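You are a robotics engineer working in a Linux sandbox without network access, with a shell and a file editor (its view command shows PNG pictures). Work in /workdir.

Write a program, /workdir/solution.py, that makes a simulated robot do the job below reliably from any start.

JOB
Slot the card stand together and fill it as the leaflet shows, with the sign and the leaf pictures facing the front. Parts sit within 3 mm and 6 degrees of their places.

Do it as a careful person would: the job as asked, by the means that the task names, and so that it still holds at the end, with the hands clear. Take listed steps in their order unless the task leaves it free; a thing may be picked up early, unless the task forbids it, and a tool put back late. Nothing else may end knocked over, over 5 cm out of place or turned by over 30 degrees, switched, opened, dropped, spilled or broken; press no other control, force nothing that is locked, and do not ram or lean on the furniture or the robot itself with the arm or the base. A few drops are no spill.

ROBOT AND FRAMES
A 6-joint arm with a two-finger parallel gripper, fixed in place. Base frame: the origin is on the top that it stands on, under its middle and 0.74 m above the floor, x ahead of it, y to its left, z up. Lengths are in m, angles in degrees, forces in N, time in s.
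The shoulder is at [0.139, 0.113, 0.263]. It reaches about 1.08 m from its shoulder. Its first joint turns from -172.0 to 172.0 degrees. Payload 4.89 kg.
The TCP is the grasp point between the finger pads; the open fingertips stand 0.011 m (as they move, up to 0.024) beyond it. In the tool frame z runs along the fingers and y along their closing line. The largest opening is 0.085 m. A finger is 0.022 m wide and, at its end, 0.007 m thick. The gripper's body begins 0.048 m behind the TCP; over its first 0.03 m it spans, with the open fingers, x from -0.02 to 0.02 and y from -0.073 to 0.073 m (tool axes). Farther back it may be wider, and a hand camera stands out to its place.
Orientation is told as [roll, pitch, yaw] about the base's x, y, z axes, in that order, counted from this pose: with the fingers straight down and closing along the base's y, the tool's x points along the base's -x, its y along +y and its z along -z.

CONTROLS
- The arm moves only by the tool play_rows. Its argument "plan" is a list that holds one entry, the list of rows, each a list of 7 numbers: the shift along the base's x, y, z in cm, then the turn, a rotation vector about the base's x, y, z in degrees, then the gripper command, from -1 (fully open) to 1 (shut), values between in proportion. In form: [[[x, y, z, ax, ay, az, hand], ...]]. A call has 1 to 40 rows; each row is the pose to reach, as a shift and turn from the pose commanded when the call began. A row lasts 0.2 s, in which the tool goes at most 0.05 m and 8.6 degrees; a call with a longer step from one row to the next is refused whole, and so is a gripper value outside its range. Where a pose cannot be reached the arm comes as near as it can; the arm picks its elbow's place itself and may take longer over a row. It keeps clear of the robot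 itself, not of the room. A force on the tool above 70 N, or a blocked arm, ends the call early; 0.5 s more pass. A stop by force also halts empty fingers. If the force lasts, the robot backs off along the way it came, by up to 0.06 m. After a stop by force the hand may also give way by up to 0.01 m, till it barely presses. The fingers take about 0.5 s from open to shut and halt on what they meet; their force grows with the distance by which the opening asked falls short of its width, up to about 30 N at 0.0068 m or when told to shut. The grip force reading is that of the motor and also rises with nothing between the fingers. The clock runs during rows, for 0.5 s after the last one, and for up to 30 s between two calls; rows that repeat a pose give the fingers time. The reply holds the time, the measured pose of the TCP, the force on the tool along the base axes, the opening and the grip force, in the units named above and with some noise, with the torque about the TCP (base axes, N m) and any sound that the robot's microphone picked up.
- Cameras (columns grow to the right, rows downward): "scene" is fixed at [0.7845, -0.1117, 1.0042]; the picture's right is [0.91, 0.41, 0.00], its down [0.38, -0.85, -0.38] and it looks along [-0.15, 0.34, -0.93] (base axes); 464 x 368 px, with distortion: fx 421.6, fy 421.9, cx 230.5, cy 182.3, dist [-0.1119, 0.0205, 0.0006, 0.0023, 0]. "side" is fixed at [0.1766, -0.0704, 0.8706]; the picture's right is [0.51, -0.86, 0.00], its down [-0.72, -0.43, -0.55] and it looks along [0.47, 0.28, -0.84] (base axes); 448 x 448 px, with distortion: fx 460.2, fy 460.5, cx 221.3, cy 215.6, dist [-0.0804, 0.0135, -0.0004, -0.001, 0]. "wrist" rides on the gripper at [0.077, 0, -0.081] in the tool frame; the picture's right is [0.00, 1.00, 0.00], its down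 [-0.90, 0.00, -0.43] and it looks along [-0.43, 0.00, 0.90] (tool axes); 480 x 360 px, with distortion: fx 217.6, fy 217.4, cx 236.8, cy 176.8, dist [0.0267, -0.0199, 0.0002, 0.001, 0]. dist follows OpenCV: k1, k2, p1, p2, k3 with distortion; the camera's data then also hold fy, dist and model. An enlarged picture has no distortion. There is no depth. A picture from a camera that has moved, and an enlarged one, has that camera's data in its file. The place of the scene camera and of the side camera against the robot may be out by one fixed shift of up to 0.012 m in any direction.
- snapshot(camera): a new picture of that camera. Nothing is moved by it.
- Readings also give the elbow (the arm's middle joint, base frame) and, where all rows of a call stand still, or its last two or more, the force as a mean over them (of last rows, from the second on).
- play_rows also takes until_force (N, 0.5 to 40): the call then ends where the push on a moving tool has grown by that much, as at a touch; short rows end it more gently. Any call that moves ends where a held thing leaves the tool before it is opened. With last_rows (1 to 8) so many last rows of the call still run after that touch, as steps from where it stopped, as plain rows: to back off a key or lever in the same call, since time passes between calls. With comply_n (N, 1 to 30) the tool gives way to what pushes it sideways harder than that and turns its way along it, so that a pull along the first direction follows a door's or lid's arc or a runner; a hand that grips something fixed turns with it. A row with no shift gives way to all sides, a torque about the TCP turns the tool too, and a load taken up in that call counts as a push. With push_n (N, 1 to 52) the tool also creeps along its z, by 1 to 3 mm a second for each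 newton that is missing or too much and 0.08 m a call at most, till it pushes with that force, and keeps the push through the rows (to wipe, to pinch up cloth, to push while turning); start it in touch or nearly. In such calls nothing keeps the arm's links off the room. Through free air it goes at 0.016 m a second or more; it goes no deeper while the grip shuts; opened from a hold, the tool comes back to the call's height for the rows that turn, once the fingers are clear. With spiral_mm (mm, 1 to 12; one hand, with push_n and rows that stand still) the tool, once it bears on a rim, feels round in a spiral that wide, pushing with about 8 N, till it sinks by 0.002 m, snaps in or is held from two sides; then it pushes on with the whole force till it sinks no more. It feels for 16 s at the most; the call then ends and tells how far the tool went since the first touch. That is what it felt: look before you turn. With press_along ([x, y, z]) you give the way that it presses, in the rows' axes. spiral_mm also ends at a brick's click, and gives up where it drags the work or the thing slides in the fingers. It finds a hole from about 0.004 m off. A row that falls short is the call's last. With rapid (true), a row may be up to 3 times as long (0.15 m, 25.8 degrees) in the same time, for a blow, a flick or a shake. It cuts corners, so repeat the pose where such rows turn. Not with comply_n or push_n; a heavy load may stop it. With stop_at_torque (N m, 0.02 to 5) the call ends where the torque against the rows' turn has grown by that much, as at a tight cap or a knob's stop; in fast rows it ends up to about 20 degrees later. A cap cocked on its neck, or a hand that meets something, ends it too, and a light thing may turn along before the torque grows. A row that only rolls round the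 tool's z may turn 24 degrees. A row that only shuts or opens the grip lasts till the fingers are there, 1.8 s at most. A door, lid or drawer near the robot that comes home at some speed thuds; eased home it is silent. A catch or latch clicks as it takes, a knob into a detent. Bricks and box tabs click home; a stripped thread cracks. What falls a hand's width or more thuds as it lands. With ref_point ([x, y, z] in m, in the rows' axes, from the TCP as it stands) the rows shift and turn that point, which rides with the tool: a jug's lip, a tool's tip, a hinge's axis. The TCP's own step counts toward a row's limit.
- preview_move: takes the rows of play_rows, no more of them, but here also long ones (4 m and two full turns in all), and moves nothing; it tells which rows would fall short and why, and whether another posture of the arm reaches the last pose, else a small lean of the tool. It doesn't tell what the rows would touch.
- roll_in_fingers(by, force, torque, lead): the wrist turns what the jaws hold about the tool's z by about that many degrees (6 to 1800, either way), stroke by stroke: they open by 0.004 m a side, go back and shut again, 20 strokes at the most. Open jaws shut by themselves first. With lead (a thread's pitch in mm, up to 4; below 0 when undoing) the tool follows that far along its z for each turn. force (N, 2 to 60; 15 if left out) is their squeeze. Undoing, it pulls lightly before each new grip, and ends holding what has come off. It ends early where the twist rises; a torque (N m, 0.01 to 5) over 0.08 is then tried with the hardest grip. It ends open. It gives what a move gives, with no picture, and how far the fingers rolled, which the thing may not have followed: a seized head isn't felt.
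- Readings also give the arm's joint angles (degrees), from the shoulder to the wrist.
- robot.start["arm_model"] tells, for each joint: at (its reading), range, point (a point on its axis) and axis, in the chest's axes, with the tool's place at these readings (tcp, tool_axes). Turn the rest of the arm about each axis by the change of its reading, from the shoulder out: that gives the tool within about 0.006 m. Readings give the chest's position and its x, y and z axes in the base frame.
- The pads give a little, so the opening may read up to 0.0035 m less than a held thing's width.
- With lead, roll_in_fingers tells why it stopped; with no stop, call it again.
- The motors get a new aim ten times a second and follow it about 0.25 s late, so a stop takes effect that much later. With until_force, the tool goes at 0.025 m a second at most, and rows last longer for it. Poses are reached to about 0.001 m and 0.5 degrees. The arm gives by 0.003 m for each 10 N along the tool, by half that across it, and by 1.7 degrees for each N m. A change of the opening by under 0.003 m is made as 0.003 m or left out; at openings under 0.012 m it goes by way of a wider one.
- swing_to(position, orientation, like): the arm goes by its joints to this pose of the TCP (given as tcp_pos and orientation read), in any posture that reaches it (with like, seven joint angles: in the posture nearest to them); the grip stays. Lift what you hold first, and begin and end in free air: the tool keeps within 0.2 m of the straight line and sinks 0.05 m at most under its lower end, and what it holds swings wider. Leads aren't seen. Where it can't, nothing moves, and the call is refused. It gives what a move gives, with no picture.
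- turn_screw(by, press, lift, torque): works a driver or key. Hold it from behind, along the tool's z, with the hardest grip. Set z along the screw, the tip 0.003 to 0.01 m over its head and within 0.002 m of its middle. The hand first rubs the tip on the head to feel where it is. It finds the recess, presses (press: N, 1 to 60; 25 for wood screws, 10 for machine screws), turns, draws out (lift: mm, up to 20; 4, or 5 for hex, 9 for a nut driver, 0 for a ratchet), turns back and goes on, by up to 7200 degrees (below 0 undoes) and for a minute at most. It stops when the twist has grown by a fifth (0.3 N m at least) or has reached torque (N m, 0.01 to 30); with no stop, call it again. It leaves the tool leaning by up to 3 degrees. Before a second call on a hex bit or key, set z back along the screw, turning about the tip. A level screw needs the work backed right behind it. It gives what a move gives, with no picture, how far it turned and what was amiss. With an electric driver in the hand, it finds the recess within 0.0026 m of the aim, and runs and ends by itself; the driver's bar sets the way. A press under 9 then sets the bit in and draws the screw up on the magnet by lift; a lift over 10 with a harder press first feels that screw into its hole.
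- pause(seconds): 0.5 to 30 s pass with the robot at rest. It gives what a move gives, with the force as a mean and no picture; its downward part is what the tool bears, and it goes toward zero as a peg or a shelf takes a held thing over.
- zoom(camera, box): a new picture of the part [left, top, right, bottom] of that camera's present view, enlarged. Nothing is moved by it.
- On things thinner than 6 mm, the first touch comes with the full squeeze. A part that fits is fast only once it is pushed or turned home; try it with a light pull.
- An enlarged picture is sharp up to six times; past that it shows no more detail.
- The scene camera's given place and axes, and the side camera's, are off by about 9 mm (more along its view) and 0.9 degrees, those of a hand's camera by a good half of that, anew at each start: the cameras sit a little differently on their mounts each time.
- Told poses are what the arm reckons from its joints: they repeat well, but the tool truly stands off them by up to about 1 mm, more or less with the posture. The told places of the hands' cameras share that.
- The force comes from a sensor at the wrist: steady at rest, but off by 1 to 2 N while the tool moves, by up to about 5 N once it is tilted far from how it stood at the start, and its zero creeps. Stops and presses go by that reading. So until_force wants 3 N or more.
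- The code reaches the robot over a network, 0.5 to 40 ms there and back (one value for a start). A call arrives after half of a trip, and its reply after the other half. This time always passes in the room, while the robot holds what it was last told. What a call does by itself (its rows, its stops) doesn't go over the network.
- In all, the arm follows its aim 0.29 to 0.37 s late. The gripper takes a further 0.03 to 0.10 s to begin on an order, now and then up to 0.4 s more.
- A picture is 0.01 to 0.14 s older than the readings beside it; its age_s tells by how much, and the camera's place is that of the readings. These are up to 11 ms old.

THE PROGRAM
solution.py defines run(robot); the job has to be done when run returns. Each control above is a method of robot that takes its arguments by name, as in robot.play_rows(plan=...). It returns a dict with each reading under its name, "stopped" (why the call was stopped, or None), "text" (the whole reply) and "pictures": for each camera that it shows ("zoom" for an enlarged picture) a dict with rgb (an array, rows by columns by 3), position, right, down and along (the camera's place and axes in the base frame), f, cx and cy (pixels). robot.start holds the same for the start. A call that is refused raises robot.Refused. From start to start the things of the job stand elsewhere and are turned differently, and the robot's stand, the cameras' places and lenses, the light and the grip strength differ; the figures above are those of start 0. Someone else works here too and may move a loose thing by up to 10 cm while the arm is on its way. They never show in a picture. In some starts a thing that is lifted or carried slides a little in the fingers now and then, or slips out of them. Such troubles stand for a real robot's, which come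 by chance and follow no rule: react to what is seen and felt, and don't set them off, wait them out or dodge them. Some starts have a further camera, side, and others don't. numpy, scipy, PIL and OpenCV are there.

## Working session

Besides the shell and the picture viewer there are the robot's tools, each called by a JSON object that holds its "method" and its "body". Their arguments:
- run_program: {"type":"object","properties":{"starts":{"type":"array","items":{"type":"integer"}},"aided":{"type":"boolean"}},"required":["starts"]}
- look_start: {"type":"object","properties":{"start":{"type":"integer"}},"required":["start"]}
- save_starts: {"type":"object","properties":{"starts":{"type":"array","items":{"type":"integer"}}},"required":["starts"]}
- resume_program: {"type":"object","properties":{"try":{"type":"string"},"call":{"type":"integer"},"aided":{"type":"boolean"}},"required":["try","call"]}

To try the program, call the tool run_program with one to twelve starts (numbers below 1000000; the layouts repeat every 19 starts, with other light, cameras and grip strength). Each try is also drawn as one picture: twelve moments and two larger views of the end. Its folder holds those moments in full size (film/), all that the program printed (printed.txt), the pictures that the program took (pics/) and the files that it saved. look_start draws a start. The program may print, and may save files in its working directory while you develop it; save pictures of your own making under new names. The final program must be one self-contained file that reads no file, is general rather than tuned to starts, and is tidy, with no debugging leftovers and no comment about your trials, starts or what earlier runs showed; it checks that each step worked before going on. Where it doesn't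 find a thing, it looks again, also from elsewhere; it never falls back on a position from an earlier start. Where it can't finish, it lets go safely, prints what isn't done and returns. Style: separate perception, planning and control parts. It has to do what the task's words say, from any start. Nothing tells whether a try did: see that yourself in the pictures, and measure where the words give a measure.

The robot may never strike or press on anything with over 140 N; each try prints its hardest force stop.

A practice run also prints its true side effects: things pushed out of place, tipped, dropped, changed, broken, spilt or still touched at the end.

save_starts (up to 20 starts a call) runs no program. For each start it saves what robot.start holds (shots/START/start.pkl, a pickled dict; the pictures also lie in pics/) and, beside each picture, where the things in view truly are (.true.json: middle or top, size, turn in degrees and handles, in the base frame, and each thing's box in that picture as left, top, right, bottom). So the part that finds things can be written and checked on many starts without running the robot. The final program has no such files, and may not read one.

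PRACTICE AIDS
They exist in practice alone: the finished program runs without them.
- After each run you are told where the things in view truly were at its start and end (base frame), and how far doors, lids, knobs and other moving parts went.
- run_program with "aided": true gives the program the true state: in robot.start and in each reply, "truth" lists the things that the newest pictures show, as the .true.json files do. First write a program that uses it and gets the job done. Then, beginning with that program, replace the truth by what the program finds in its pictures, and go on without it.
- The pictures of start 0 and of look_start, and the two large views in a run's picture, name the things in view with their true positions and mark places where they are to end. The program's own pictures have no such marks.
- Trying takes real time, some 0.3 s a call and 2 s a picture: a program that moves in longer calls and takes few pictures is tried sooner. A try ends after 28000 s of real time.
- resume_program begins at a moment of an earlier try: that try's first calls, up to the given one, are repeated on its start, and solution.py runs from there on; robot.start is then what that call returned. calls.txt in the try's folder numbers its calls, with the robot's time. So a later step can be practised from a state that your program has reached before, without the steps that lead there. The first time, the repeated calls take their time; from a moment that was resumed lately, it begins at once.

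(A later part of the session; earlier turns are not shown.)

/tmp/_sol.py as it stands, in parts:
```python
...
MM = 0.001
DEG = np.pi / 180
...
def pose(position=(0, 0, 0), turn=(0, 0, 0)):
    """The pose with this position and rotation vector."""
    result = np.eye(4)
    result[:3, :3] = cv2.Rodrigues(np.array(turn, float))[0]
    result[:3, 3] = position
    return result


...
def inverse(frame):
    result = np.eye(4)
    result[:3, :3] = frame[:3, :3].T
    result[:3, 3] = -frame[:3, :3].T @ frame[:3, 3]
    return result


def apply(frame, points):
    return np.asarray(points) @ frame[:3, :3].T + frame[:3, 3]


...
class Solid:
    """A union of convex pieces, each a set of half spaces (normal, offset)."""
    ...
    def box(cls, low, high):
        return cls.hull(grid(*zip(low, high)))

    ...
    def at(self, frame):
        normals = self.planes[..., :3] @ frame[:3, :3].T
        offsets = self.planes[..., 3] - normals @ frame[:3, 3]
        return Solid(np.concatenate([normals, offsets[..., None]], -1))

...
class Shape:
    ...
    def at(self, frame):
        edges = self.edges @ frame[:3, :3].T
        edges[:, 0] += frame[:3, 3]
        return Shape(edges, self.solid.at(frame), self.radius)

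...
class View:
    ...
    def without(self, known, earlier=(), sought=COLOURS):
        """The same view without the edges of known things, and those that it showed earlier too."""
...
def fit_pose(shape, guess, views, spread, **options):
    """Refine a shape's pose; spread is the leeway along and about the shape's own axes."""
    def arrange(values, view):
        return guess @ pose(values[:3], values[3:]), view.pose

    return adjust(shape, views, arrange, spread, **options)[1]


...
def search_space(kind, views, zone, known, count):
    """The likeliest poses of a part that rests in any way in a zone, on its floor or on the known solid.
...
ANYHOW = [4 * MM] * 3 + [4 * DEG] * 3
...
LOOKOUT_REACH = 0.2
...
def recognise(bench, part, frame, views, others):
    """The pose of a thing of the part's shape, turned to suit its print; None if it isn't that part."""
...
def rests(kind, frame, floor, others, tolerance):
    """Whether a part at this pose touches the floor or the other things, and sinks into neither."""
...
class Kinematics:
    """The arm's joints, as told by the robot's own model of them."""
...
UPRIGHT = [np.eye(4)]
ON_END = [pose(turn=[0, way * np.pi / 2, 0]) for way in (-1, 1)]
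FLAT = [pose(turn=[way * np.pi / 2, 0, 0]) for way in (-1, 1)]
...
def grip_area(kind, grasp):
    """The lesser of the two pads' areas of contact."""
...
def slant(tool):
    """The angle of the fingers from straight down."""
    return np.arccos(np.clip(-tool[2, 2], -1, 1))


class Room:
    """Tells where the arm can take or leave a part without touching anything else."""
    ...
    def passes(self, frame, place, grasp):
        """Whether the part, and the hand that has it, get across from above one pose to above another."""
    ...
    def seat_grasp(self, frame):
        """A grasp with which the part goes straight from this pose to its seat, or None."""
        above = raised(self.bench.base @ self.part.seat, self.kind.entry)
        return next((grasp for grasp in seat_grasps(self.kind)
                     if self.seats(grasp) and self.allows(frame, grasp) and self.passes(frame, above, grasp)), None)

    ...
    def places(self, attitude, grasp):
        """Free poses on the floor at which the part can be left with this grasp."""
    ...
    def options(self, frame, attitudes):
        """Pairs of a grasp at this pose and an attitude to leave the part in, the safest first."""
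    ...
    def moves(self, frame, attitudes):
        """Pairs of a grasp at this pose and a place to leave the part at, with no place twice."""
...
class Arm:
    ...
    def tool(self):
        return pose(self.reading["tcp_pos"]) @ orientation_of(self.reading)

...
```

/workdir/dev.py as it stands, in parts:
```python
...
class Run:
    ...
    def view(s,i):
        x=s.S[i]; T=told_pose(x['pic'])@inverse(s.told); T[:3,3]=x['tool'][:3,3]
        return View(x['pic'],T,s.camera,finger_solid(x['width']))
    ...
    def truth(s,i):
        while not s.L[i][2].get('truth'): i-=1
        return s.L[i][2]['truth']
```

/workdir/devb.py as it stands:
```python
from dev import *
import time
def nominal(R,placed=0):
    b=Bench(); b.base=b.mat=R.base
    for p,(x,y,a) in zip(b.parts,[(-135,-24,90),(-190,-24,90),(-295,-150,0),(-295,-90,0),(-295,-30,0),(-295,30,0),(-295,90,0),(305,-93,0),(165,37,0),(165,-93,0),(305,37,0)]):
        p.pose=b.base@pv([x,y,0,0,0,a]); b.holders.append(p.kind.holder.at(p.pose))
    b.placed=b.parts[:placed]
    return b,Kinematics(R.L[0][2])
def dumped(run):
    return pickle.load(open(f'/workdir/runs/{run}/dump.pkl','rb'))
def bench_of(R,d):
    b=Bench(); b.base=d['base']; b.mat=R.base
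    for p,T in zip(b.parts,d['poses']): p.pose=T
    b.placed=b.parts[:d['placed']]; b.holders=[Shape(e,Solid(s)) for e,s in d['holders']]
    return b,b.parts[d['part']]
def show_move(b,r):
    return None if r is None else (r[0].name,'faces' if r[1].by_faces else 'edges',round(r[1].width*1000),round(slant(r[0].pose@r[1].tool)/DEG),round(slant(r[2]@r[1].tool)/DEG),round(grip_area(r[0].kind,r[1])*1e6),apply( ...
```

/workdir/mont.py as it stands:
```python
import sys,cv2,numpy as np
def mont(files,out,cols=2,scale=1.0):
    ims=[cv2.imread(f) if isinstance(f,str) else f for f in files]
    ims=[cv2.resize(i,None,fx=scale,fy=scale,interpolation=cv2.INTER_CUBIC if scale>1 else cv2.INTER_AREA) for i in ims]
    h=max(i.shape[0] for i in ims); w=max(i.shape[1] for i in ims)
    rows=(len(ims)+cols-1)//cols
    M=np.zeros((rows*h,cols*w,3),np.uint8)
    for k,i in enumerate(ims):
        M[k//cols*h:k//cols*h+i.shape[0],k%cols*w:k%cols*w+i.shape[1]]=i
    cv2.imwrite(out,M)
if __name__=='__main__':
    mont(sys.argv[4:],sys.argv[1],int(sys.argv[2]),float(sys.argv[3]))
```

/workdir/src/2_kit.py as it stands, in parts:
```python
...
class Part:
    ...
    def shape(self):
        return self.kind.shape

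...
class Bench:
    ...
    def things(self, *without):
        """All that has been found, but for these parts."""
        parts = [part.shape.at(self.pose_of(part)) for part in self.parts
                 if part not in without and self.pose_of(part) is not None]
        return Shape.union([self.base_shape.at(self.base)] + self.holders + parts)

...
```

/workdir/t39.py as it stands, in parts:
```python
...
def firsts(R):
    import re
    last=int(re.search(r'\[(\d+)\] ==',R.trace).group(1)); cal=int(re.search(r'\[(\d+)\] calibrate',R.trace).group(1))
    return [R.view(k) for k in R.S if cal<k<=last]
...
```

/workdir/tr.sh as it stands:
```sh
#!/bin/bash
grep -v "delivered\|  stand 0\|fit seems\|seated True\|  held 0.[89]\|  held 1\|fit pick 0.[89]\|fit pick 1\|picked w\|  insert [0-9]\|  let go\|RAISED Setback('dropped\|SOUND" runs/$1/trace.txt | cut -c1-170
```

{"method": "run_program", "body": {"starts": [29,33,34,35,36,37], "aided": true}}

```text
start 29: the program ran to its end; ended at 346 s after 152 calls; force stops 0; side effects: none; picture: runs/017_start29/film.png
truly, at the start (base frame, m): stand base middle [0.763, 0.22, 0.024], turned -1.0 degrees; stepped side middle [0.628, 0.199, 0.075], turned -1.0 degrees; stepped side middle [0.573, 0.2, 0.075], turned -1.0 degrees; sign rail middle [0.466, 0.075, 0.039], turned -1.0 degrees; plain rail middle [0.467, 0.135, 0.039], turned -1.0 degrees; plain rail middle [0.467, 0.195, 0.039], turned -1.0 degrees; plain rail middle [0.468, 0.255, 0.039], turned -1.0 degrees; plain rail middle [0.469, 0.315, 0.039], turned -1.0 degrees; red card box middle [1.067, 0.123, 0.048], turned -1.0 degrees; yellow card box middle [0.928, 0.255, 0.048], turned -1.0 degrees; green card box middle [0.927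, 0.125, 0.048], turned -1.0 degrees; purple card box middle [1.068, 0.253, 0.048], turned -1.0 degrees; grey project board middle [0.763, 0.197, 0.014], turned -1.0 degrees
truly, at the end (base frame, m): stand base middle [0.763, 0.22, 0.024], turned -1.0 degrees; stepped side middle [0.799, 0.227, 0.094], turned -1.0 degrees; stepped side middle [0.727, 0.228, 0.094], turned -1.0 degrees; sign rail middle [0.465, 0.046, 0.017], turned -7.0 degrees; plain rail middle [0.467, 0.135, 0.039], turned -1.0 degrees; plain rail middle [0.467, 0.195, 0.039], turned -1.0 degrees; plain rail middle [0.468, 0.255, 0.039], turned -1.0 degrees; plain rail middle [0.469, 0.315, 0.039], turned -1.0 degrees; red card box middle [1.067, 0.123, 0.048], turned -1.0 degrees; yellow card box middle [0.928, 0.255, 0.048], turned -1.0 degrees; green card box middle [0.927, 0.125, 0.048], turned -1.0 degrees; purple card box middle [1.068, 0.253, 0.048], turned -1.0 degrees; grey project board middle [0.763, 0.197, 0.014], turned -1.0 degrees
Setback: dropped
Stopped, because the sign rail wasn't found. Not in place: sign rail, plain rail 1, plain rail 2, plain rail 3, plain rail 4, red card box, yellow card box, green card box, purple card box.
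cpu 96 calls 153

start 33: the program ran to its end; ended at 233 s after 86 calls; force stops 0; side effects: none; picture: runs/017_start33/film.png
truly, at the start (base frame, m): stand base middle [0.76, 0.217, 0.024], turned 2.0 degrees; stepped side middle [0.625, 0.191, 0.075], turned 2.0 degrees; stepped side middle [0.57, 0.19, 0.075], turned 2.0 degrees; sign rail middle [0.469, 0.061, 0.039], turned 2.0 degrees; plain rail middle [0.467, 0.121, 0.039], turned 2.0 degrees; plain rail middle [0.465, 0.181, 0.039], turned 2.0 degrees; plain rail middle [0.464, 0.241, 0.039], turned 2.0 degrees; plain rail middle [0.462, 0.301, 0.039], turned 2.0 degrees; red card box middle [1.067, 0.132, 0.048], turned 2.0 degrees; yellow card box middle [0.924, 0.258, 0.048], turned 2.0 degrees; green card box middle [0.927, 0.128, 0.048], turned 2.0 degrees; purple card box middle [1.063, 0.262, 0.048], turned 2.0 degrees; card stand leaflet middle [0.703, 0.508, 0.133], turned 3.0 degrees; red leaf blotter middle [0.237, 0.275, 0.024], turned 0.0 degrees; green leaf blotter middle [0.237, 0.373, 0.024], turned 0.0 degrees; felt pad middle [0.237, 0.177, 0.024], turned 0.0 degrees
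truly, at the end (base frame, m): stand base middle [0.76, 0.217, 0.024], turned 2.0 degrees; stepped side middle [0.795, 0.225, 0.094], turned 1.0 degrees; stepped side middle [0.655, 0.22, 0.036], turned -178.0 degrees; sign rail middle [0.469, 0.061, 0.039], turned 2.0 degrees; plain rail middle [0.467, 0.121, 0.039], turned 2.0 degrees; plain rail middle [0.465, 0.181, 0.039], turned 2.0 degrees; plain rail middle [0.464, 0.241, 0.039], turned 2.0 degrees; plain rail middle [0.462, 0.301, 0.039], turned 2.0 degrees; red card box middle [1.067, 0.132, 0.048], turned 2.0 degrees; yellow card box middle [0.923, 0.258, 0.048], turned 2.0 degrees; green card box middle [0.927, 0.128, 0.048], turned 2.0 degrees; purple card box middle [1.063, 0.262, 0.048], turned 2.0 degrees; card stand leaflet middle [0.703, 0.508, 0.133], turned 3.0 degrees; red leaf blotter middle [0.237, 0.275, 0.024], turned 0.0 degrees; green leaf blotter middle [0.237, 0.373, 0.024], turned 0.0 degrees; felt pad middle [0.237, 0.177, 0.024], turned 0.0 degrees
Setback: dropped
Setback: dropped
Stopped, because the hand can't get at the left stepped side. Not in place: left stepped side, sign rail, plain rail 1, plain rail 2, plain rail 3, plain rail 4, red card box, yellow card box, green card box, purple card box.
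cpu 141 calls 87

start 34: the program ran to its end; ended at 963 s after 488 calls; force stops 0; side effects: none; picture: runs/017_start34/film.png
truly, at the start (base frame, m): stand base middle [0.764, 0.214, 0.024], turned -1.0 degrees; stepped side middle [0.629, 0.194, 0.075], turned -1.0 degrees; stepped side middle [0.574, 0.195, 0.075], turned -1.0 degrees; sign rail middle [0.466, 0.071, 0.039], turned -1.0 degrees; plain rail middle [0.467, 0.131, 0.039], turned -1.0 degrees; plain rail middle [0.469, 0.191, 0.039], turned -1.0 degrees; plain rail middle [0.47, 0.251, 0.039], turned -1.0 degrees; plain rail middle [0.471, 0.311, 0.039], turned -1.0 degrees; red card box middle [1.067, 0.113, 0.048], turned -1.0 degrees; yellow card box middle [0.93, 0.246, 0.048], turned -1.0 degrees; green card box middle [0.927, 0.117, 0.048], turned -1.0 degrees; purple card box middle [1.07, 0.243, 0.048], turned -1.0 degrees; green leaf blotter middle [0.237, 0.373, 0.024], turned 0.0 degrees; red leaf blotter middle [0.237, 0.275, 0.024], turned 0.0 degrees; leaf press leaflet middle [0.025, 0.564, 0.133], turned 0.0 degrees; felt pad middle [0.237, 0.177, 0.024], turned 0.0 degrees
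truly, at the end (base frame, m): stand base middle [0.765, 0.212, 0.024], turned -2.0 degrees; stepped side middle [0.801, 0.218, 0.094], turned -2.0 degrees; stepped side middle [0.729, 0.221, 0.094], turned -2.0 degrees; sign rail middle [0.764, 0.166, 0.07], turned -2.0 degrees; plain rail middle [0.764, 0.192, 0.09], turned -2.0 degrees; plain rail middle [0.765, 0.218, 0.11], turned -2.0 degrees; plain rail middle [0.766, 0.244, 0.13], turned 178.0 degrees; plain rail middle [0.767, 0.27, 0.15], turned -2.0 degrees; red card box middle [0.764, 0.178, 0.119], turned -2.0 degrees; yellow card box middle [0.766, 0.205, 0.139], turned -2.0 degrees; green card box middle [0.766, 0.231, 0.159], turned -2.0 degrees; purple card box middle [0.767, 0.258, 0.179], turned -2.0 degrees; green leaf blotter middle [0.237, 0.373, 0.024], turned 0.0 degrees; red leaf blotter middle [0.237, 0.275, 0.024], turned 0.0 degrees; leaf press leaflet middle [0.025, 0.564, 0.133], turned 0.0 degrees; felt pad middle [0.237, 0.177, 0.024], turned 0.0 degrees
Setback: dropped
Setback: dropped
Setback: dropped
Setback: dropped
Setback: stopped in row 6: the held thing left the tool; the commanded pose is now the measured one
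Setback: the plain rail 3 didn't stay as it was set down
Setback: stopped in row 7: the held thing left the tool; the commanded pose is now the measured one
cpu 147 calls 489

start 35: the program ran to its end; ended at 572 s after 298 calls; force stops 0; side effects: none; picture: runs/017_start35/film.png
truly, at the start (base frame, m): stand base middle [0.76, 0.231, 0.024], turned 0.0 degrees; stepped side middle [0.625, 0.208, 0.075], turned 0.0 degrees; stepped side middle [0.57, 0.208, 0.075], turned 0.0 degrees; sign rail middle [0.465, 0.082, 0.039], turned 0.0 degrees; plain rail middle [0.465, 0.142, 0.039], turned 0.0 degrees; plain rail middle [0.465, 0.202, 0.039], turned 0.0 degrees; plain rail middle [0.465, 0.262, 0.039], turned 0.0 degrees; plain rail middle [0.465, 0.322, 0.039], turned 0.0 degrees; red card box middle [1.065, 0.137, 0.048], turned 0.0 degrees; yellow card box middle [0.925, 0.267, 0.048], turned 0.0 degrees; green card box middle [0.925, 0.137, 0.048], turned 0.0 degrees; purple card box middle [1.065, 0.267, 0.048], turned 0.0 degrees; felt pad middle [0.237, 0.177, 0.024], turned 0.0 degrees
truly, at the end (base frame, m): stand base middle [0.761, 0.23, 0.024], turned 0.0 degrees; stepped side middle [0.797, 0.237, 0.094], turned 0.0 degrees; stepped side middle [0.725, 0.237, 0.094], turned 0.0 degrees; sign rail middle [0.761, 0.184, 0.07], turned 0.0 degrees; plain rail middle [0.761, 0.21, 0.09], turned 0.0 degrees; plain rail middle [0.761, 0.262, 0.13], turned 0.0 degrees; plain rail middle [0.761, 0.236, 0.11], turned 0.0 degrees; plain rail middle [0.761, 0.288, 0.15], turned 0.0 degrees; red card box middle [0.913, 0.168, 0.048], turned 0.0 degrees; yellow card box middle [0.925, 0.267, 0.048], turned 0.0 degrees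; green card box middle [0.925, 0.137, 0.048], turned 0.0 degrees; purple card box middle [1.065, 0.267, 0.048], turned 0.0 degrees; felt pad middle [0.237, 0.177, 0.024], turned 0.0 degrees
Setback: dropped
Setback: stopped in row 6: the held thing left the tool; the commanded pose is now the measured one
Setback: dropped
Setback: dropped
Stopped, because the hand can't get at the red card box. Not in place: red card box, yellow card box, green card box, purple card box.
cpu 100 calls 299

start 36: the program ran to its end; ended at 1054 s after 532 calls; force stops 0; side effects: none; picture: runs/017_start36/film.png
truly, at the start (base frame, m): stand base middle [0.76, 0.231, 0.024], turned 0.0 degrees; stepped side middle [0.625, 0.208, 0.075], turned 0.0 degrees; stepped side middle [0.57, 0.208, 0.075], turned 0.0 degrees; sign rail middle [0.465, 0.082, 0.039], turned 0.0 degrees; plain rail middle [0.465, 0.142, 0.039], turned 0.0 degrees; plain rail middle [0.465, 0.202, 0.039], turned 0.0 degrees; plain rail middle [0.465, 0.262, 0.039], turned 0.0 degrees; plain rail middle [0.465, 0.322, 0.039], turned 0.0 degrees; red card box middle [1.065, 0.137, 0.048], turned 0.0 degrees; yellow card box middle [0.925, 0.267, 0.048], turned 0.0 degrees; green card box middle [0.925, 0.137, 0.048], turned 0.0 degrees; purple card box middle [1.065, 0.267, 0.048], turned 0.0 degrees; grey project board middle [0.76, 0.207, 0.014], turned 0.0 degrees; felt pad middle [0.237, 0.177, 0.024], turned 0.0 degrees
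truly, at the end (base frame, m): stand base middle [0.76, 0.23, 0.024], turned 0.0 degrees; stepped side middle [0.796, 0.238, 0.094], turned 0.0 degrees; stepped side middle [0.724, 0.238, 0.094], turned 0.0 degrees; sign rail middle [0.76, 0.184, 0.07], turned 0.0 degrees; plain rail middle [0.76, 0.237, 0.11], turned 0.0 degrees; plain rail middle [0.76, 0.21, 0.09], turned 0.0 degrees; plain rail middle [0.76, 0.263, 0.13], turned 0.0 degrees; plain rail middle [0.76, 0.289, 0.15], turned 0.0 degrees; red card box middle [0.761, 0.197, 0.119], turned 0.0 degrees; yellow card box middle [0.761, 0.223, 0.139], turned 0.0 degrees; green card box middle [0.76, 0.249, 0.159], turned 0.0 degrees; purple card box middle [0.761, 0.276, 0.179], turned 0.0 degrees; grey project board middle [0.76, 0.207, 0.014], turned 0.0 degrees; felt pad middle [0.237, 0.177, 0.024], turned 0.0 degrees
Setback: dropped
Setback: stopped in row 6: the held thing left the tool; the commanded pose is now the measured one
Setback: stopped in row 6: the held thing left the tool; the commanded pose is now the measured one
Setback: dropped
Setback: dropped
Setback: stopped in row 7: the held thing left the tool; the commanded pose is now the measured one
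Setback: dropped
cpu 186 calls 533

start 37: the program ran to its end; ended at 1281 s after 609 calls; force stops 0; side effects: none; picture: runs/017_start37/film.png
truly, at the start (base frame, m): stand base middle [0.76, 0.23, 0.024], turned 0.0 degrees; stepped side middle [0.625, 0.208, 0.075], turned 0.0 degrees; stepped side middle [0.57, 0.208, 0.075], turned 0.0 degrees; sign rail middle [0.465, 0.082, 0.039], turned 0.0 degrees; plain rail middle [0.465, 0.142, 0.039], turned 0.0 degrees; plain rail middle [0.465, 0.202, 0.039], turned 0.0 degrees; plain rail middle [0.465, 0.262, 0.039], turned 0.0 degrees; plain rail middle [0.465, 0.322, 0.039], turned 0.0 degrees; red card box middle [1.065, 0.137, 0.048], turned 0.0 degrees; yellow card box middle [0.925, 0.267, 0.048], turned 0.0 degrees; green card box middle [0.925, 0.137, 0.048], turned 0.0 degrees; purple card box middle [1.065, 0.267, 0.048], turned 0.0 degrees; red leaf blotter middle [0.237, 0.275, 0.024], turned 0.0 degrees; green leaf blotter middle [0.237, 0.373, 0.024], turned 0.0 degrees; felt pad middle [0.237, 0.177, 0.024], turned 0.0 degrees; wing nut middle [0.108, 0.18, 0.019], turned 90.0 degrees
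truly, at the end (base frame, m): stand base middle [0.76, 0.228, 0.024], turned 0.0 degrees; stepped side middle [0.796, 0.235, 0.094], turned 0.0 degrees; stepped side middle [0.724, 0.235, 0.094], turned 0.0 degrees; sign rail middle [0.76, 0.182, 0.07], turned 0.0 degrees; plain rail middle [0.76, 0.208, 0.09], turned 0.0 degrees; plain rail middle [0.76, 0.234, 0.11], turned 0.0 degrees; plain rail middle [0.76, 0.26, 0.13], turned 0.0 degrees; plain rail middle [0.76, 0.286, 0.15], turned 0.0 degrees; red card box middle [0.76, 0.195, 0.119], turned 0.0 degrees; yellow card box middle [0.759, 0.221, 0.139], turned 0.0 degrees; green card box middle [0.76, 0.247, 0.159], turned 0.0 degrees; purple card box middle [0.759, 0.273, 0.179], turned 0.0 degrees; red leaf blotter middle [0.237, 0.275, 0.024], turned 0.0 degrees; green leaf blotter middle [0.237, 0.373, 0.024], turned 0.0 degrees; felt pad middle [0.237, 0.177, 0.024], turned 0.0 degrees; wing nut middle [0.108, 0.18, 0.019], turned 90.0 degrees
Setback: dropped
Setback: the right stepped side didn't stay as it was set down
Setback: the green card box wasn't where it had been
Setback: the right stepped side didn't stay as it was set down
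Setback: dropped
Setback: the left stepped side didn't stay as it was set down
Setback: the fingers missed the left stepped side
Setback: dropped
Setback: dropped
cpu 239 calls 610
```

```bash
cd /workdir && for s in 29 33 35; do echo "--- $s"; ./tr.sh 017_start$s | tail -22; done; cat t33.py t32.py t39.py
```

```text
--- 29
[13] calibrate [ 68.1  10.5 -77. ] [761.86 220.52   9.89   0.     0.    -1.15] 1.00/923/16
[37] == right stepped side [10.  0. 82.] 0
[58] == left stepped side [10.  0. 82.] 0
[79] == sign rail [ 0.  0. 64.] 0
[87] DROP sign rail 5 19 [465.   76.2 233.3]
[97]    find_fallen sign rail None  6s
[103]    find_fallen sign rail None  7s
[109]    find_fallen sign rail None  7s
[115]    find_fallen sign rail None  6s
[121]    find_fallen sign rail None  8s
[127]    find_fallen sign rail None  5s
[133]    find_fallen sign rail None  6s
[139]    find_fallen sign rail None  6s
[145]    find_fallen sign rail None  6s
[151]    find_fallen sign rail None  5s
[151] install RAISED Impasse("the sign rail wasn't found")
--- 33
[13] calibrate [ 73.2   7.4 -83. ] [759.97 217.04   9.41   0.     0.     1.25] 1.00/924/17
[37] == right stepped side [10.  0. 82.] 0
[45] DROP right stepped side 14 14 [795.5 234.9 257.7]
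[55]    find_fallen right stepped side 0.93/496/19 c=[795.75 224.6   94.5 ] up=[ 0. -0.  1.] yaw=91 11s
[61]    refit_fallen right stepped side 0.97/629/23 c=[795.63 225.26  94.75] up=[ 0. -0.  1.] yaw=91 2s
[61] == left stepped side [10.  0. 82.] 0
[69] DROP left stepped side 15 15 [723.7 233.  277.7]
[79]    find_fallen left stepped side 0.72/442/10 c=[655.35 220.76  37.66] up=[-0.02 -0.97 -0.23] yaw=92 11s
[85]    refit_fallen left stepped side 0.90/618/19 c=[655.31 220.42  36.57] up=[ 0.   -0.97 -0.24] yaw=92 2s
[85]   MOVE None 85s
[85] install RAISED Impasse("the hand can't get at the left stepped side")
--- 35
[113]    STOP stopped in row 6: the held thing left the tool; the commanded pose is now the measured one [0.5013, 0.0903, 0.258] [-0.3, 0.8, 0.4] 0.0
[113] install RAISED Setback('stopped in row 6: the held thing left the tool; the commanded pose is now the measured one')
[121]    find_fallen sign rail 0.95/387/19 c=[495.78  89.61  52.79] up=[-0.2  -0.01  0.98] yaw=-1 7s
[129]    refit_fallen sign rail 1.00/428/26 c=[496.07  89.89  53.17] up=[-0.2  -0.01  0.98] yaw=-1 2s
[129] == sign rail [ 0.  0. 64.] 0
[149] == plain rail 1 [ 0.  0. 64.] 0
[169] == plain rail 2 [ 0.  0. 64.] 0
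[189] == plain rail 3 [ 0.  0. 64.] 0
[209] == plain rail 4 [ 0.  0. 64.] 0
[217] DROP plain rail 4 13 19 [638.2 302.  260.6]
[227]    find_fallen plain rail 4 0.91/360/17 c=[631.57 302.23  56.91] up=[0.27 0.   0.96] yaw=-2 7s
[233]    refit_fallen plain rail 4 0.99/287/27 c=[630.5  302.15  56.91] up=[0.27 0.   0.96] yaw=-1 1s
[233] == plain rail 4 [ 0.  0. 64.] 0
[251] == red card box [-9.  0. 86.] 23
[259] DROP red card box 11 18 [903.2 167.5 302.1]
[269]    find_fallen red card box None  8s
[275]    find_fallen red card box 0.65/211/8 c=[896.35 166.16  62.77] up=[-1.    0.    0.04] yaw=-1 7s
[283]    refit_fallen red card box None  2s
[289]    find_fallen red card box 0.94/275/19 c=[912.95 167.11  48.01] up=[-0. -0.  1.] yaw=-1 6s
[297]    refit_fallen red card box 0.99/380/24 c=[912.83 167.37  48.51] up=[ 0. -0.  1.] yaw=-1 1s
[297]   MOVE None 3s
[297] install RAISED Impasse("the hand can't get at the red card box")
from devb import *
import sys
# montage of views: run:i,i,i ...
ims=[]
for a in sys.argv[1:]:
    run,idx=a.split(':'); R=Run(run)
    for i in idx.split(','):
        j=max(k for k in R.S if k<=int(i)); im=bgr(R.S[j]); cv2.putText(im,f'{run[-7:]} {j}',(5,15),0,0.5,(0,0,255),1); ims.append(im)
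ims=[cv2.resize(i,(480,360)) for i in ims]
while len(ims)%3: ims.append(np.zeros_like(ims[0]))
cv2.imwrite('pics/o.png',np.vstack([np.hstack(ims[k:k+3]) for k in range(0,len(ims),3)]))
from devb import *
import sys
for run in sys.argv[1:]:
    R=Run(run); K=Kinematics(R.L[0][2]); seen=set()
    for d in dumped(run):
        b,p=bench_of(R,d)
        if p.pose is None or d['arg']: continue
        key=(p.name,tuple((p.pose[:3,3]*100).round()))
        if key in seen: continue
        seen.add(key); t=time.time()
        print(run,d['i'],p.name,apply(inverse(b.base)@p.pose,p.kind.middle)*1000,p.pose[2,:3],'->',show_move(b,next_move(K,b,p)),round(time.time()-t,1),flush=True)
from devb import *
import sys
# re-run the fallen search on recorded views
def firsts(R):
    import re
    last=int(re.search(r'\[(\d+)\] ==',R.trace).group(1)); cal=int(re.search(r'\[(\d+)\] calibrate',R.trace).group(1))
    return [R.view(k) for k in R.S if cal<k<=last]
if __name__=='__main__':
  for a in sys.argv[1:]:
    run,idx=a.split(':'); R=Run(run); F=firsts(R)
    for i in map(int,idx.split(',')):
        d=[d for d in dumped(run) if d['i']==i][0]; b,p=bench_of(R,d); b.first_views=F
        views=[R.view(k) for k in R.S if i-5<=k<=i]; t=time.time()
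        f=find_fallen(b,p,views,d['arg'][0])
        print(run,i,p.name,apply(inverse(b.mat),d['arg'][0][:3,3]),None if f is None else (round(f.support,2),f.count,apply(f.pose,p.kind.middle)*1000,f.pose[2,:3]),round(time.time()-t),flush=True)
```

```bash
cd /workdir && python t33.py 017_start29:93,95,97 017_start33:81,83,85 017_start35:291,293,295 && cat dev.py
```

```text
import glob,pickle,cv2,numpy as np,os
np.set_printoptions(precision=2,suppress=True,linewidth=170)
_src=''.join(open(f).read() for f in sorted(glob.glob('/workdir/src/[0-9]*.py')))
open('/tmp/_sol.py','w').write(_src)
exec(compile(_src,'/tmp/_sol.py','exec'))
from mont import mont
def overlay(view,placed,others=Solid(),scale=2,img=None,col=(0,255,0)):
    im=cv2.resize(view.rgb[:,:,::-1],None,fx=scale,fy=scale,interpolation=cv2.INTER_CUBIC) if img is None else img
    s=view.visible(placed,others)
    if s.any():
        px,n=view.across(placed.points[s],placed.tangents[s]); o=view.find_edges(px,n,2.5)
        for p,k in zip(px,o):
            cv2.circle(im,tuple(int(v) for v in ((p+.5)*scale-.5)*16),20,col if abs(k)<1.2 else (0,0,255),-1,cv2.LINE_AA,4)
    return im
def fmt(T): return np.r_[T[:3,3]*1000,turn_of(T)/DEG]
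def tool_of(l):
    T=np.eye(4); T[:3,:3]=l['R']; T[:3,3]=l['p']; return T
def load(run): return pickle.load(open(f'/workdir/runs/{run}/log.pkl','rb'))
def shots(run):
    out=[]; last=None
    for i,(n,k,r) in enumerate(load(run)):
        if 'tcp_pos' in r: last=r
        if n in('snapshot','zoom'):
            out.append(dict(i=i,cam=k['camera'],box=k.get('box'),pic=list(r['pictures'].values())[0],tool=pose(last['tcp_pos'])@orientation_of(last),width=last['width'],truth=r.get('truth')))
    return out
def bgr(s): return s['pic']['rgb'][:,:,::-1].copy()
def pv(t): return pose(np.array(t[:3])*MM,np.array(t[3:])*DEG)
class Run:
    def __init__(s,run):
        import re
        s.L=load(run); s.S={x['i']:x for x in shots(run)}; st=s.L[0][2]
        s.told=inverse(pose(st['tcp_pos'])@orientation_of(st))@told_pose(st['pictures']['wrist']); s.camera=s.told
        s.trace=open(f'/workdir/runs/{run}/trace.txt').read()
        if os.path.exists(f'/workdir/runs/{run}/cal.npy'): s.camera,s.base=np.load(f'/workdir/runs/{run}/cal.npy')
    def view(s,i):
        x=s.S[i]; T=told_pose(x['pic'])@inverse(s.told); T[:3,3]=x['tool'][:3,3]
        return View(x['pic'],T,s.camera,finger_solid(x['width']))
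    def tool(s,i):
        while 'tcp_pos' not in s.L[i][2]: i-=1
        return pose(s.L[i][2]['tcp_pos'])@orientation_of(s.L[i][2])
    def truth(s,i):
        while not s.L[i][2].get('truth'): i-=1
        return s.L[i][2]['truth']
```

View /workdir/pics/o.png

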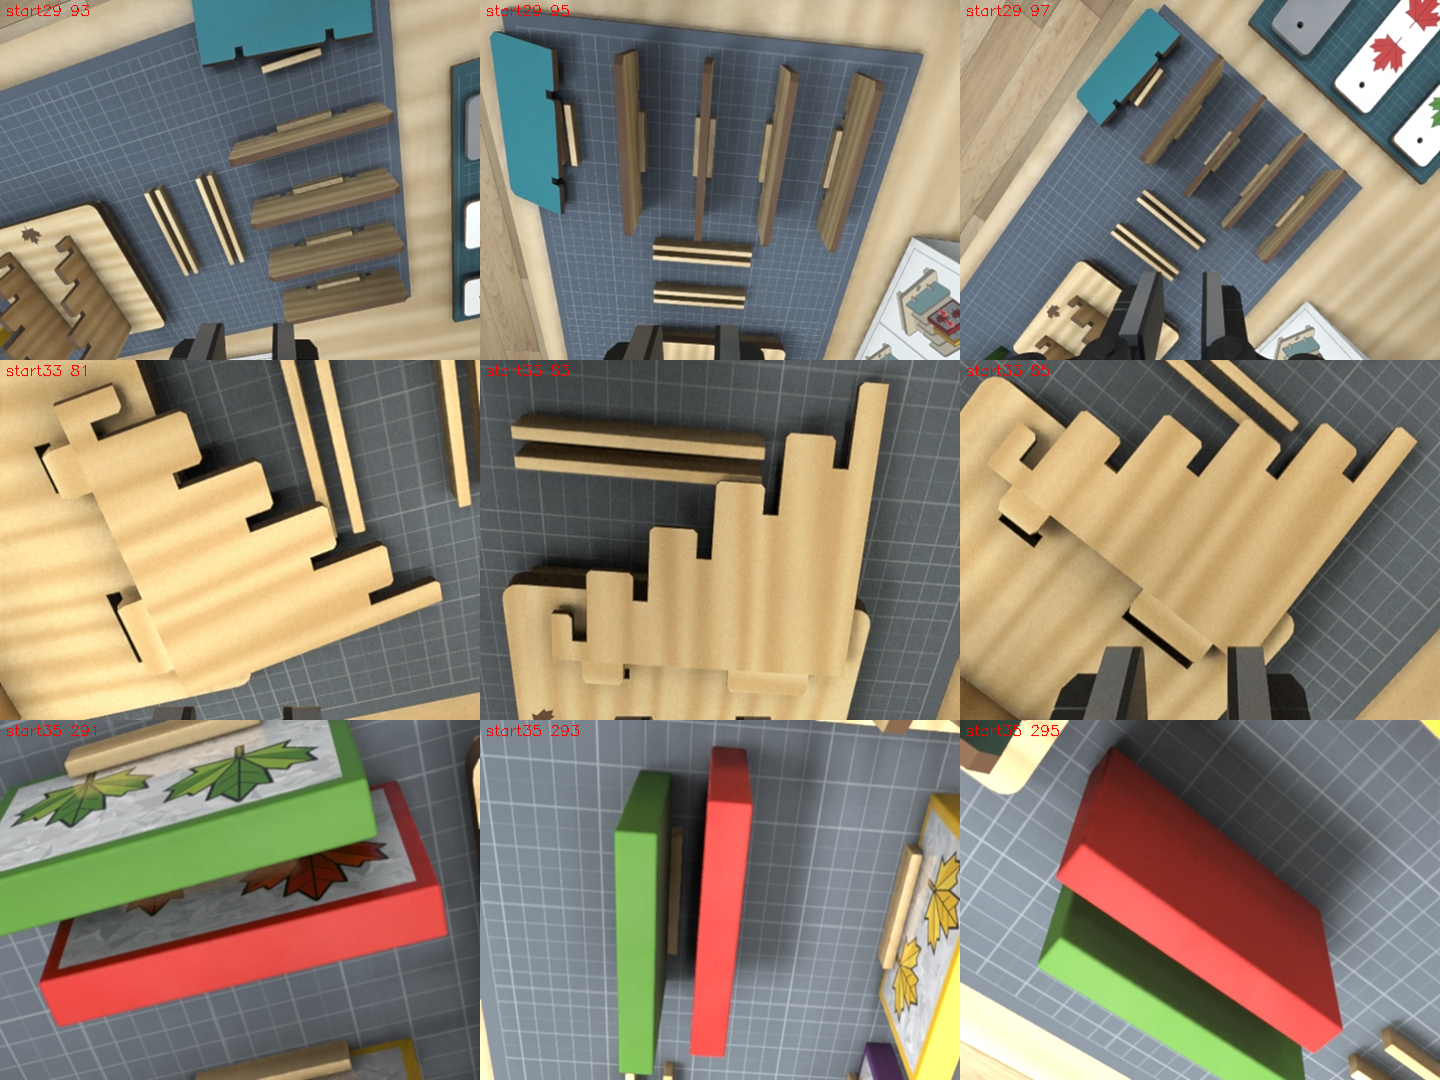

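```bash
cd /workdir && cat > t42.py <<'E'
from devb import *
from t39 import firsts
R=Run('017_start29'); d=[d for d in dumped('017_start29') if d['i']==97][0]; b,p=bench_of(R,d); b.first_views=firsts(R)
views=[R.view(k) for k in (93,95,97)]; near=d['arg'][0]
print([x for x in R.truth(97) if 'sign' in x['name']], b.floor)
known=b.things(p); fresh=[v.without(known,b.first_views,p.rim_colours) for v in views]
zone = Solid.box([-LOOKOUT_REACH, -LOOKOUT_REACH, -4 * MM], [LOOKOUT_REACH, LOOKOUT_REACH, 0.28]).at(near)
G=search_space(p.kind,fresh,zone,known.solid,100)
for g in G[:12]:
    f=fit_pose(p.shape,g,views,ANYHOW,others=known.solid,reaches=(5*MM,3*MM,1.5*MM),slack=.3*MM)
    print(apply(g,p.kind.middle)*1000,g[2,:3],rests(p.kind,g,b.floor,known.solid,12*MM),'|',apply(f.pose,p.kind.middle)*1000,f.pose[2,:3],round(f.support,2),f.count,round(f.merit),rests(p.kind,f.pose,b.floor,known.solid,3.5*MM),apply(f.pose,p.shape.points)[:,2].min(),recognise(b,p,f.pose,views,known.solid) is not None)
E
python t42.py; cat > t43.py <<'E'
from devb import *
import sys
run=sys.argv[1]; R=Run(run); K=Kinematics(R.L[0][2]); d=[d for d in dumped(run) if not d['arg']][-1]; b,p=bench_of(R,d)
room=Room(K,b,p); fr=p.pose
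for name,att in (('up',UPRIGHT),('end',ON_END),('flat',FLAT),('asis',[fr])):
    t=time.time(); o=list(itertools.islice(room.options(fr,att),24)); print(name,len(o),round(time.time()-t,1))
    for g,a in o[:6]:
        t=time.time(); P=list(itertools.islice(room.places(a,g),12)); ok=[room.passes(fr,q,g) for q in P]
        print('   ','faces' if g.by_faces else 'edges',round(g.width*1000),g.tool[:3,3]*1000,round(slant(fr@g.tool)/DEG),round(grip_area(p.kind,g)*1e6),len(P),sum(ok),round(time.time()-t,1))
E
python t43.py 017_start33
```

```text
[{'name': 'sign rail', 'centre': [0.465, 0.046, 0.017], 'size': [0.136, 0.006, 0.06], 'yaw': -7.0, 'tilt': 113, 'foot_top_z': [0.0, 0.035]}] 0.009562668985272997
[462.24  47.74  18.55] [ 0.03 -0.91 -0.42] True | [463.33  47.    18.75] [ 0.04 -0.92 -0.4 ] 0.78 417 11 False 0.001542784628304223 True
[436.81  55.16  71.67] [ 0.89 -0.44  0.15] True | [435.98  57.07  67.89] [ 0.9  -0.41  0.13] 0.3 52 -8 False 0.0016221997261184895 True
[436.45  54.45  70.13] [-0.89 -0.44 -0.15] True | [436.31  54.62  70.03] [-0.89 -0.44 -0.16] 0.35 117 -5 False 0.004770195595242999 True
[437.93  57.37  76.41] [ 0.89 -0.44  0.15] True | [436.03  55.06  72.12] [ 0.87 -0.46  0.16] 0.33 54 -7 True 0.006793845657657144 True
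[437.98  57.47  76.63] [-0.89 -0.44 -0.15] True | [437.18  58.91  74.49] [-0.89 -0.42 -0.17] 0.35 82 -6 True 0.008752322236567994 True
[439.05  59.58  81.15] [ 0.89 -0.44  0.15] True | [436.64  58.4   75.04] [ 0.87 -0.45  0.19] 0.33 54 -8 True 0.00874955630110058 True
[439.52  60.5   83.13] [-0.89 -0.44 -0.15] True | [438.15  60.39  82.43] [-0.88 -0.44 -0.2 ] 0.4 131 -4 False 0.01677195108824904 True
[462.9   46.97  18.83] [-0.04 -0.9   0.43] True | [463.54  46.99  18.8 ] [-0.05 -0.92  0.4 ] 0.57 264 3 False 0.0009117091624888255 True
[428.03  54.54  68.69] [-0.89 -0.44 -0.15] True | [425.93  55.28  69.61] [-0.89 -0.44 -0.15] 0.41 125 -4 False 0.004472884547707376 True
[440.17  61.79  85.89] [ 0.89 -0.44  0.15] True | [439.27  61.83  84.1 ] [ 0.88 -0.44  0.17] 0.32 71 -7 False 0.018036793246816105 True
[441.05  63.53  89.62] [-0.89 -0.44 -0.15] False | [440.01  58.16  89.85] [-0.84 -0.52 -0.17] 0.31 76 -8 False 0.027239007725758713 True
[463.09  48.77  22.77] [-0.09 -0.92  0.39] True | [463.55  47.03  18.92] [-0.05 -0.92  0.4 ] 0.57 262 3 False 0.0008882401200717271 True
up 0 1.6
end 24 2.4
    edges 61 [-17.52 -14.73  41.5 ] 20 101 0 0 0.2
    edges 61 [-17.52 -14.73  41.5 ] 20 101 0 0 0.1
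    edges 61 [-21.98 -15.53  41.5 ] 33 65 1 1 0.3
    edges 61 [-21.98 -15.53  41.5 ] 33 65 3 3 0.5
    edges 61 [-25.82 -14.87  41.5 ] 47 52 3 3 0.5
    edges 61 [-25.82 -14.87  41.5 ] 47 52 3 3 0.5
flat 24 2.8
    edges 61 [-12.72 -16.21  41.5 ] 14 108 0 0 0.1
    edges 61 [-12.72 -16.21  41.5 ] 14 108 0 0 0.1
    edges 61 [-12.72 -17.21  41.5 ] 14 81 0 0 0.1
    edges 61 [-12.72 -17.21  41.5 ] 14 81 0 0 0.1
    edges 61 [-12.72 -18.51  41.5 ] 14 54 0 0 0.1
    edges 61 [-12.72 -18.51  41.5 ] 14 54 0 0 0.1
asis 24 5.3
    edges 61 [-12.72 -16.21  41.5 ] 14 108 0 0 0.1
    edges 61 [-12.72 -16.21  41.5 ] 14 108 0 0 0.1
    edges 61 [-12.72 -12.51  41.5 ] 14 108 0 0 0.1
    edges 61 [-12.72 -12.51  41.5 ] 14 108 0 0 0.1
    edges 61 [-17.52 -14.73  41.5 ] 20 101 0 0 0.1
    edges 61 [-17.52 -14.73  41.5 ] 20 101 0 0 0.1
```

```bash
cd /workdir && ./tr.sh 017_start37 | head -70; ./tr.sh 017_start34 | grep -B6 -A6 "didn't stay"
```

```text
[13] calibrate [ 78.1  -3.5 -81. ] [759.35 230.22   9.18   0.     0.     0.02] 1.00/940/17
[37] == right stepped side [10.  0. 82.] 0
[45] DROP right stepped side 9 14 [709.5 232.6 259.1]
[55]    find_fallen right stepped side 0.76/435/9 c=[780.72 222.25  44.06] up=[ 0.    1.   -0.07] yaw=88 10s
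[61]    refit_fallen right stepped side 0.93/581/19 c=[780.64 222.5   42.21] up=[-0.  1.  0.] yaw=89 2s
[61]   MOVE ('right stepped side', 'edges', 37, 'slants', 15, 75, 'area', 29, 'c=[174.93 -21.57  66.  ] up=[0. 0. 1.] yaw=150') 2s
[61] == right stepped side [ 47.  22. 111.] 75
[82]    refit_fallen right stepped side None  1s
[82] install RAISED Setback("the right stepped side didn't stay as it was set down")
[88]    find_fallen right stepped side 0.86/310/15 c=[903.22 160.9   34.49] up=[ 0.02 -0.94  0.34] yaw=147 10s
[94]    refit_fallen right stepped side 0.87/716/17 c=[903.39 161.16  34.4 ] up=[ 0.02 -0.94  0.34] yaw=147 2s
[94]   MOVE ('green card box', 'faces', 15, 'slants', 0, 0, 'area', 351, 'c=[-110.07 -126.57   39.  ] up=[0. 0. 1.] yaw=0') 11s
[94] == green card box [11.  0. 84.] 0
[96]     fit pick 0.54/29/3 
[96] pick RAISED Setback("the green card box wasn't where it had been")
[96] install RAISED Setback("the green card box wasn't where it had been")
[102]    find_fallen green card box 0.98/368/22 c=[924.4  133.    48.68] up=[0.   0.11 0.99] yaw=-0 8s
[110]    refit_fallen green card box 0.99/384/26 c=[924.21 133.21  48.7 ] up=[0.   0.11 0.99] yaw=-0 3s
[110]   MOVE ('green card box', 'faces', 15, 'slants', 6, 0, 'area', 351, 'c=[-110.07 -126.57   39.  ] up=[0. 0. 1.] yaw=0') 11s
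[110] == green card box [11.  0. 84.] 0
[133]    refit_fallen green card box 0.95/388/20 c=[648.91 103.77  48.67] up=[-0.    0.03  1.  ] yaw=0 2s
[133]   MOVE ('right stepped side', 'edges', 37, 'slants', 40, 30, 'area', 63, 'c=[174.93 -21.57  66.  ] up=[0. 0. 1.] yaw=-150') 3s
[133] == right stepped side [ 47. -15. 115.] 30
[155]    refit_fallen right stepped side None  1s
[155] install RAISED Setback("the right stepped side didn't stay as it was set down")
[161]    find_fallen right stepped side 0.78/510/12 c=[904.67 240.21  34.18] up=[-0.    0.94  0.35] yaw=-144 10s
[167]    refit_fallen right stepped side 0.86/745/15 c=[904.72 240.32  33.93] up=[-0.    0.94  0.35] yaw=-144 2s
[167]   MOVE ('yellow card box', 'faces', 15, 'slants', 1, 0, 'area', 351, 'c=[   9.93 -141.57   39.  ] up=[0. 0. 1.] yaw=30') 10s
[167] == yellow card box [-11.   0.  84.] 0
[189]    refit_fallen yellow card box 1.00/480/25 c=[768.68  88.68  48.01] up=[-0.  0.  1.] yaw=30 2s
[189]   MOVE ('right stepped side', 'edges', 37, 'slants', 25, 45, 'area', 61, 'c=[234.93 -21.57  66.  ] up=[0. 0. 1.] yaw=180') 3s
[189] == right stepped side [ 47.  18. 112.] 45
[210]    refit_fallen right stepped side 0.95/731/22 c=[994.23 208.21  74.99] up=[-0.  0.  1.] yaw=-179 2s
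[210] == right stepped side [13. -0. 83.] 8
[230] == left stepped side [10.  0. 82.] 0
[238] DROP left stepped side 9 15 [627.2 228.7 276.7]
[248]    find_fallen left stepped side 0.80/555/11 c=[567.9  219.93  54.08] up=[-0.01 -0.91  0.41] yaw=90 9s
[254]    refit_fallen left stepped side 0.90/869/19 c=[567.58 220.04  54.38] up=[ 0.   -0.91  0.41] yaw=90 2s
[254]   MOVE ('left stepped side', 'edges', 63, 'slants', 21, 45, 'area', 88, 'c=[174.56 -21.61  65.87] up=[0. 0. 1.] yaw=-0') 3s
[254] == left stepped side [ 34. -10.  93.] 45
[275]    refit_fallen left stepped side None  1s
[275] install RAISED Setback("the left stepped side didn't stay as it was set down")
[281]    find_fallen left stepped side 0.88/686/15 c=[934.02 142.97  27.49] up=[0.   0.97 0.25] yaw=-0 11s
[287]    refit_fallen left stepped side 0.94/810/21 c=[933.72 142.78  28.15] up=[0.   0.97 0.25] yaw=-0 4s
[287]   MOVE ('left stepped side', 'edges', 63, 'slants', 15, 60, 'area', 54, 'c=[174.56 -21.61  65.87] up=[0. 0. 1.] yaw=180') 2s
[287] == left stepped side [34. 10. 98.] 60
[293] pick RAISED Setback('the fingers missed the left stepped side')
[293] install RAISED Setback('the fingers missed the left stepped side')
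[301]    find_fallen left stepped side 0.84/630/13 c=[926.34 182.07  12.05] up=[0. 1. 0.] yaw=-0 10s
[307]    refit_fallen left stepped side 0.90/810/17 c=[926.17 182.27  12.53] up=[-0.  1.  0.] yaw=-0 2s
[307]   MOVE ('red card box', 'faces', 15, 'slants', 15, 15, 'area', 284, 'c=[-170.44   83.4    38.87] up=[0. 0. 1.] yaw=30') 10s
[307] == red card box [-50.   0.  86.] 15
[330]    refit_fallen red card box 0.99/475/25 c=[589.37 313.51  48.17] up=[0. 0. 1.] yaw=30 2s
[330]   MOVE ('left stepped side', 'edges', 63, 'slants', 30, 60, 'area', 25, 'c=[234.56 -36.61  65.87] up=[0. 0. 1.] yaw=180') 2s
[330] == left stepped side [34. 19. 78.] 60
[353]    refit_fallen left stepped side 0.99/782/23 c=[993.67 194.63  75.02] up=[-0.  0.  1.] yaw=180 3s
[353] == left stepped side [13. -0. 83.] 8
[374] == sign rail [ 0.  0. 64.] 0
[395] == plain rail 1 [ 0.  0. 64.] 0
[415] == plain rail 2 [ 0.  0. 64.] 0
[436] == plain rail 3 [ 0.  0. 64.] 0
[456] == plain rail 4 [ 0.  0. 64.] 0
[474] == red card box [ 0.  0. 84.] 0
[482] DROP red card box 15 16 [759.2 194.6 299.5]
[492]    find_fallen red card box 0.97/186/24 c=[746.52 194.45 118.92] up=[0.   0.01 1.  ] yaw=0 7s
[500]    refit_fallen red card box 1.00/274/26 c=[746.38 194.68 118.78] up=[0.   0.01 1.  ] yaw=0 1s
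[500] == red card box [ 0.  0. 84.] 0
[521] == yellow card box [ 0.  0. 84.] 0
[529] DROP yellow card box 8 16 [767.8 105.1 298.4]
[539]    find_fallen yellow card box 0.95/338/22 c=[767.2  105.13  47.86] up=[ 0. -0.  1.] yaw=27 6s
[249] install RAISED Setback('stopped in row 6: the held thing left the tool; the commanded pose is now the measured one')
[257]    find_fallen plain rail 3 0.85/313/14 c=[485.8  224.38  27.24] up=[-0.03  1.    0.03] yaw=4 8s
[263]    refit_fallen plain rail 3 0.89/435/20 c=[485.08 224.77  26.1 ] up=[ 0.  1. -0.] yaw=3 2s
[263]   MOVE ('plain rail 3', 'edges', 60, 'slants', 45, 45, 'area', 128, 'c=[-108.9  -129.15   67.88] up=[1. 0. 0.] yaw=61') 2s
[263] == plain rail 3 [26. 10. 30.] 90
[284]    refit_fallen plain rail 3 None  1s
[284] install RAISED Setback("the plain rail 3 didn't stay as it was set down")
[290]    find_fallen plain rail 3 None  6s
[296]    find_fallen plain rail 3 0.86/322/13 c=[602.24 125.44  27.56] up=[-0.17  0.98 -0.15] yaw=-40 7s
[302]    refit_fallen plain rail 3 0.94/358/19 c=[602.15 127.1   26.33] up=[-0.14  0.98 -0.17] yaw=-40 2s
[302]   MOVE ('plain rail 3', 'edges', 60, 'slants', 38, 45, 'area', 128, 'c=[-108.9  -129.15   67.88] up=[-1.  0.  0.] yaw=61') 4s
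[302] == plain rail 3 [-22.  10.  30.] 90
[313]   held 0.75/78/11 2 [ 0.3   0.11 -0.63  0.04 -0.01  0.25]
```

```bash
cd /workdir && cat > t44.py <<'E'
from devb import *
import sys
run=sys.argv[1]; R=Run(run); K=Kinematics(R.L[0][2]); d=[d for d in dumped(run) if not d['arg']][-1]; b,p=bench_of(R,d)
room=Room(K,b,p); fr=p.pose
print([ (s*1000).round() for s in room.spots], room.low, room.high)
for g,pl in itertools.islice(room.moves(fr,ON_END),30):
    t=time.time(); o=list(itertools.islice(room.options(pl,UPRIGHT),24))
    n=[len(list(itertools.islice(room.places(a,gg),12))) for gg,a in o[:4]]
    print(round(slant(fr@g.tool)/DEG),apply(inverse(b.mat)@pl,p.kind.middle)*1000,pl[2,:3],len(o),n,room.seat_grasp(pl) is not None,round(time.time()-t,1),flush=True)
E
python t44.py 017_start33
```

```text
[array([-110., -128.]), array([-170.,   82.]), array([-170., -128.]), array([ -65., -143.]), array([ -20., -143.]), array([  25., -143.]), array([  70., -143.]), array([235., -23.]), array([130., -23.]), array([175., -23.])] [-0.34 -0.18] [0.36 0.12]
33 [175.08 -22.81  65.  ] [-1.  0.  0.] 0 [] False 3.5
33 [235.08 -22.81  65.  ] [-1.  0.  0.] 0 [] False 2.8
33 [175.08 -22.81  65.  ] [-1.  0.  0.] 0 [] False 2.7
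33 [235.08 -22.81  65.  ] [-1.  0.  0.] 0 [] False 2.7
47 [235.08 -22.81  65.  ] [-1.  0.  0.] 0 [] False 2.8
```

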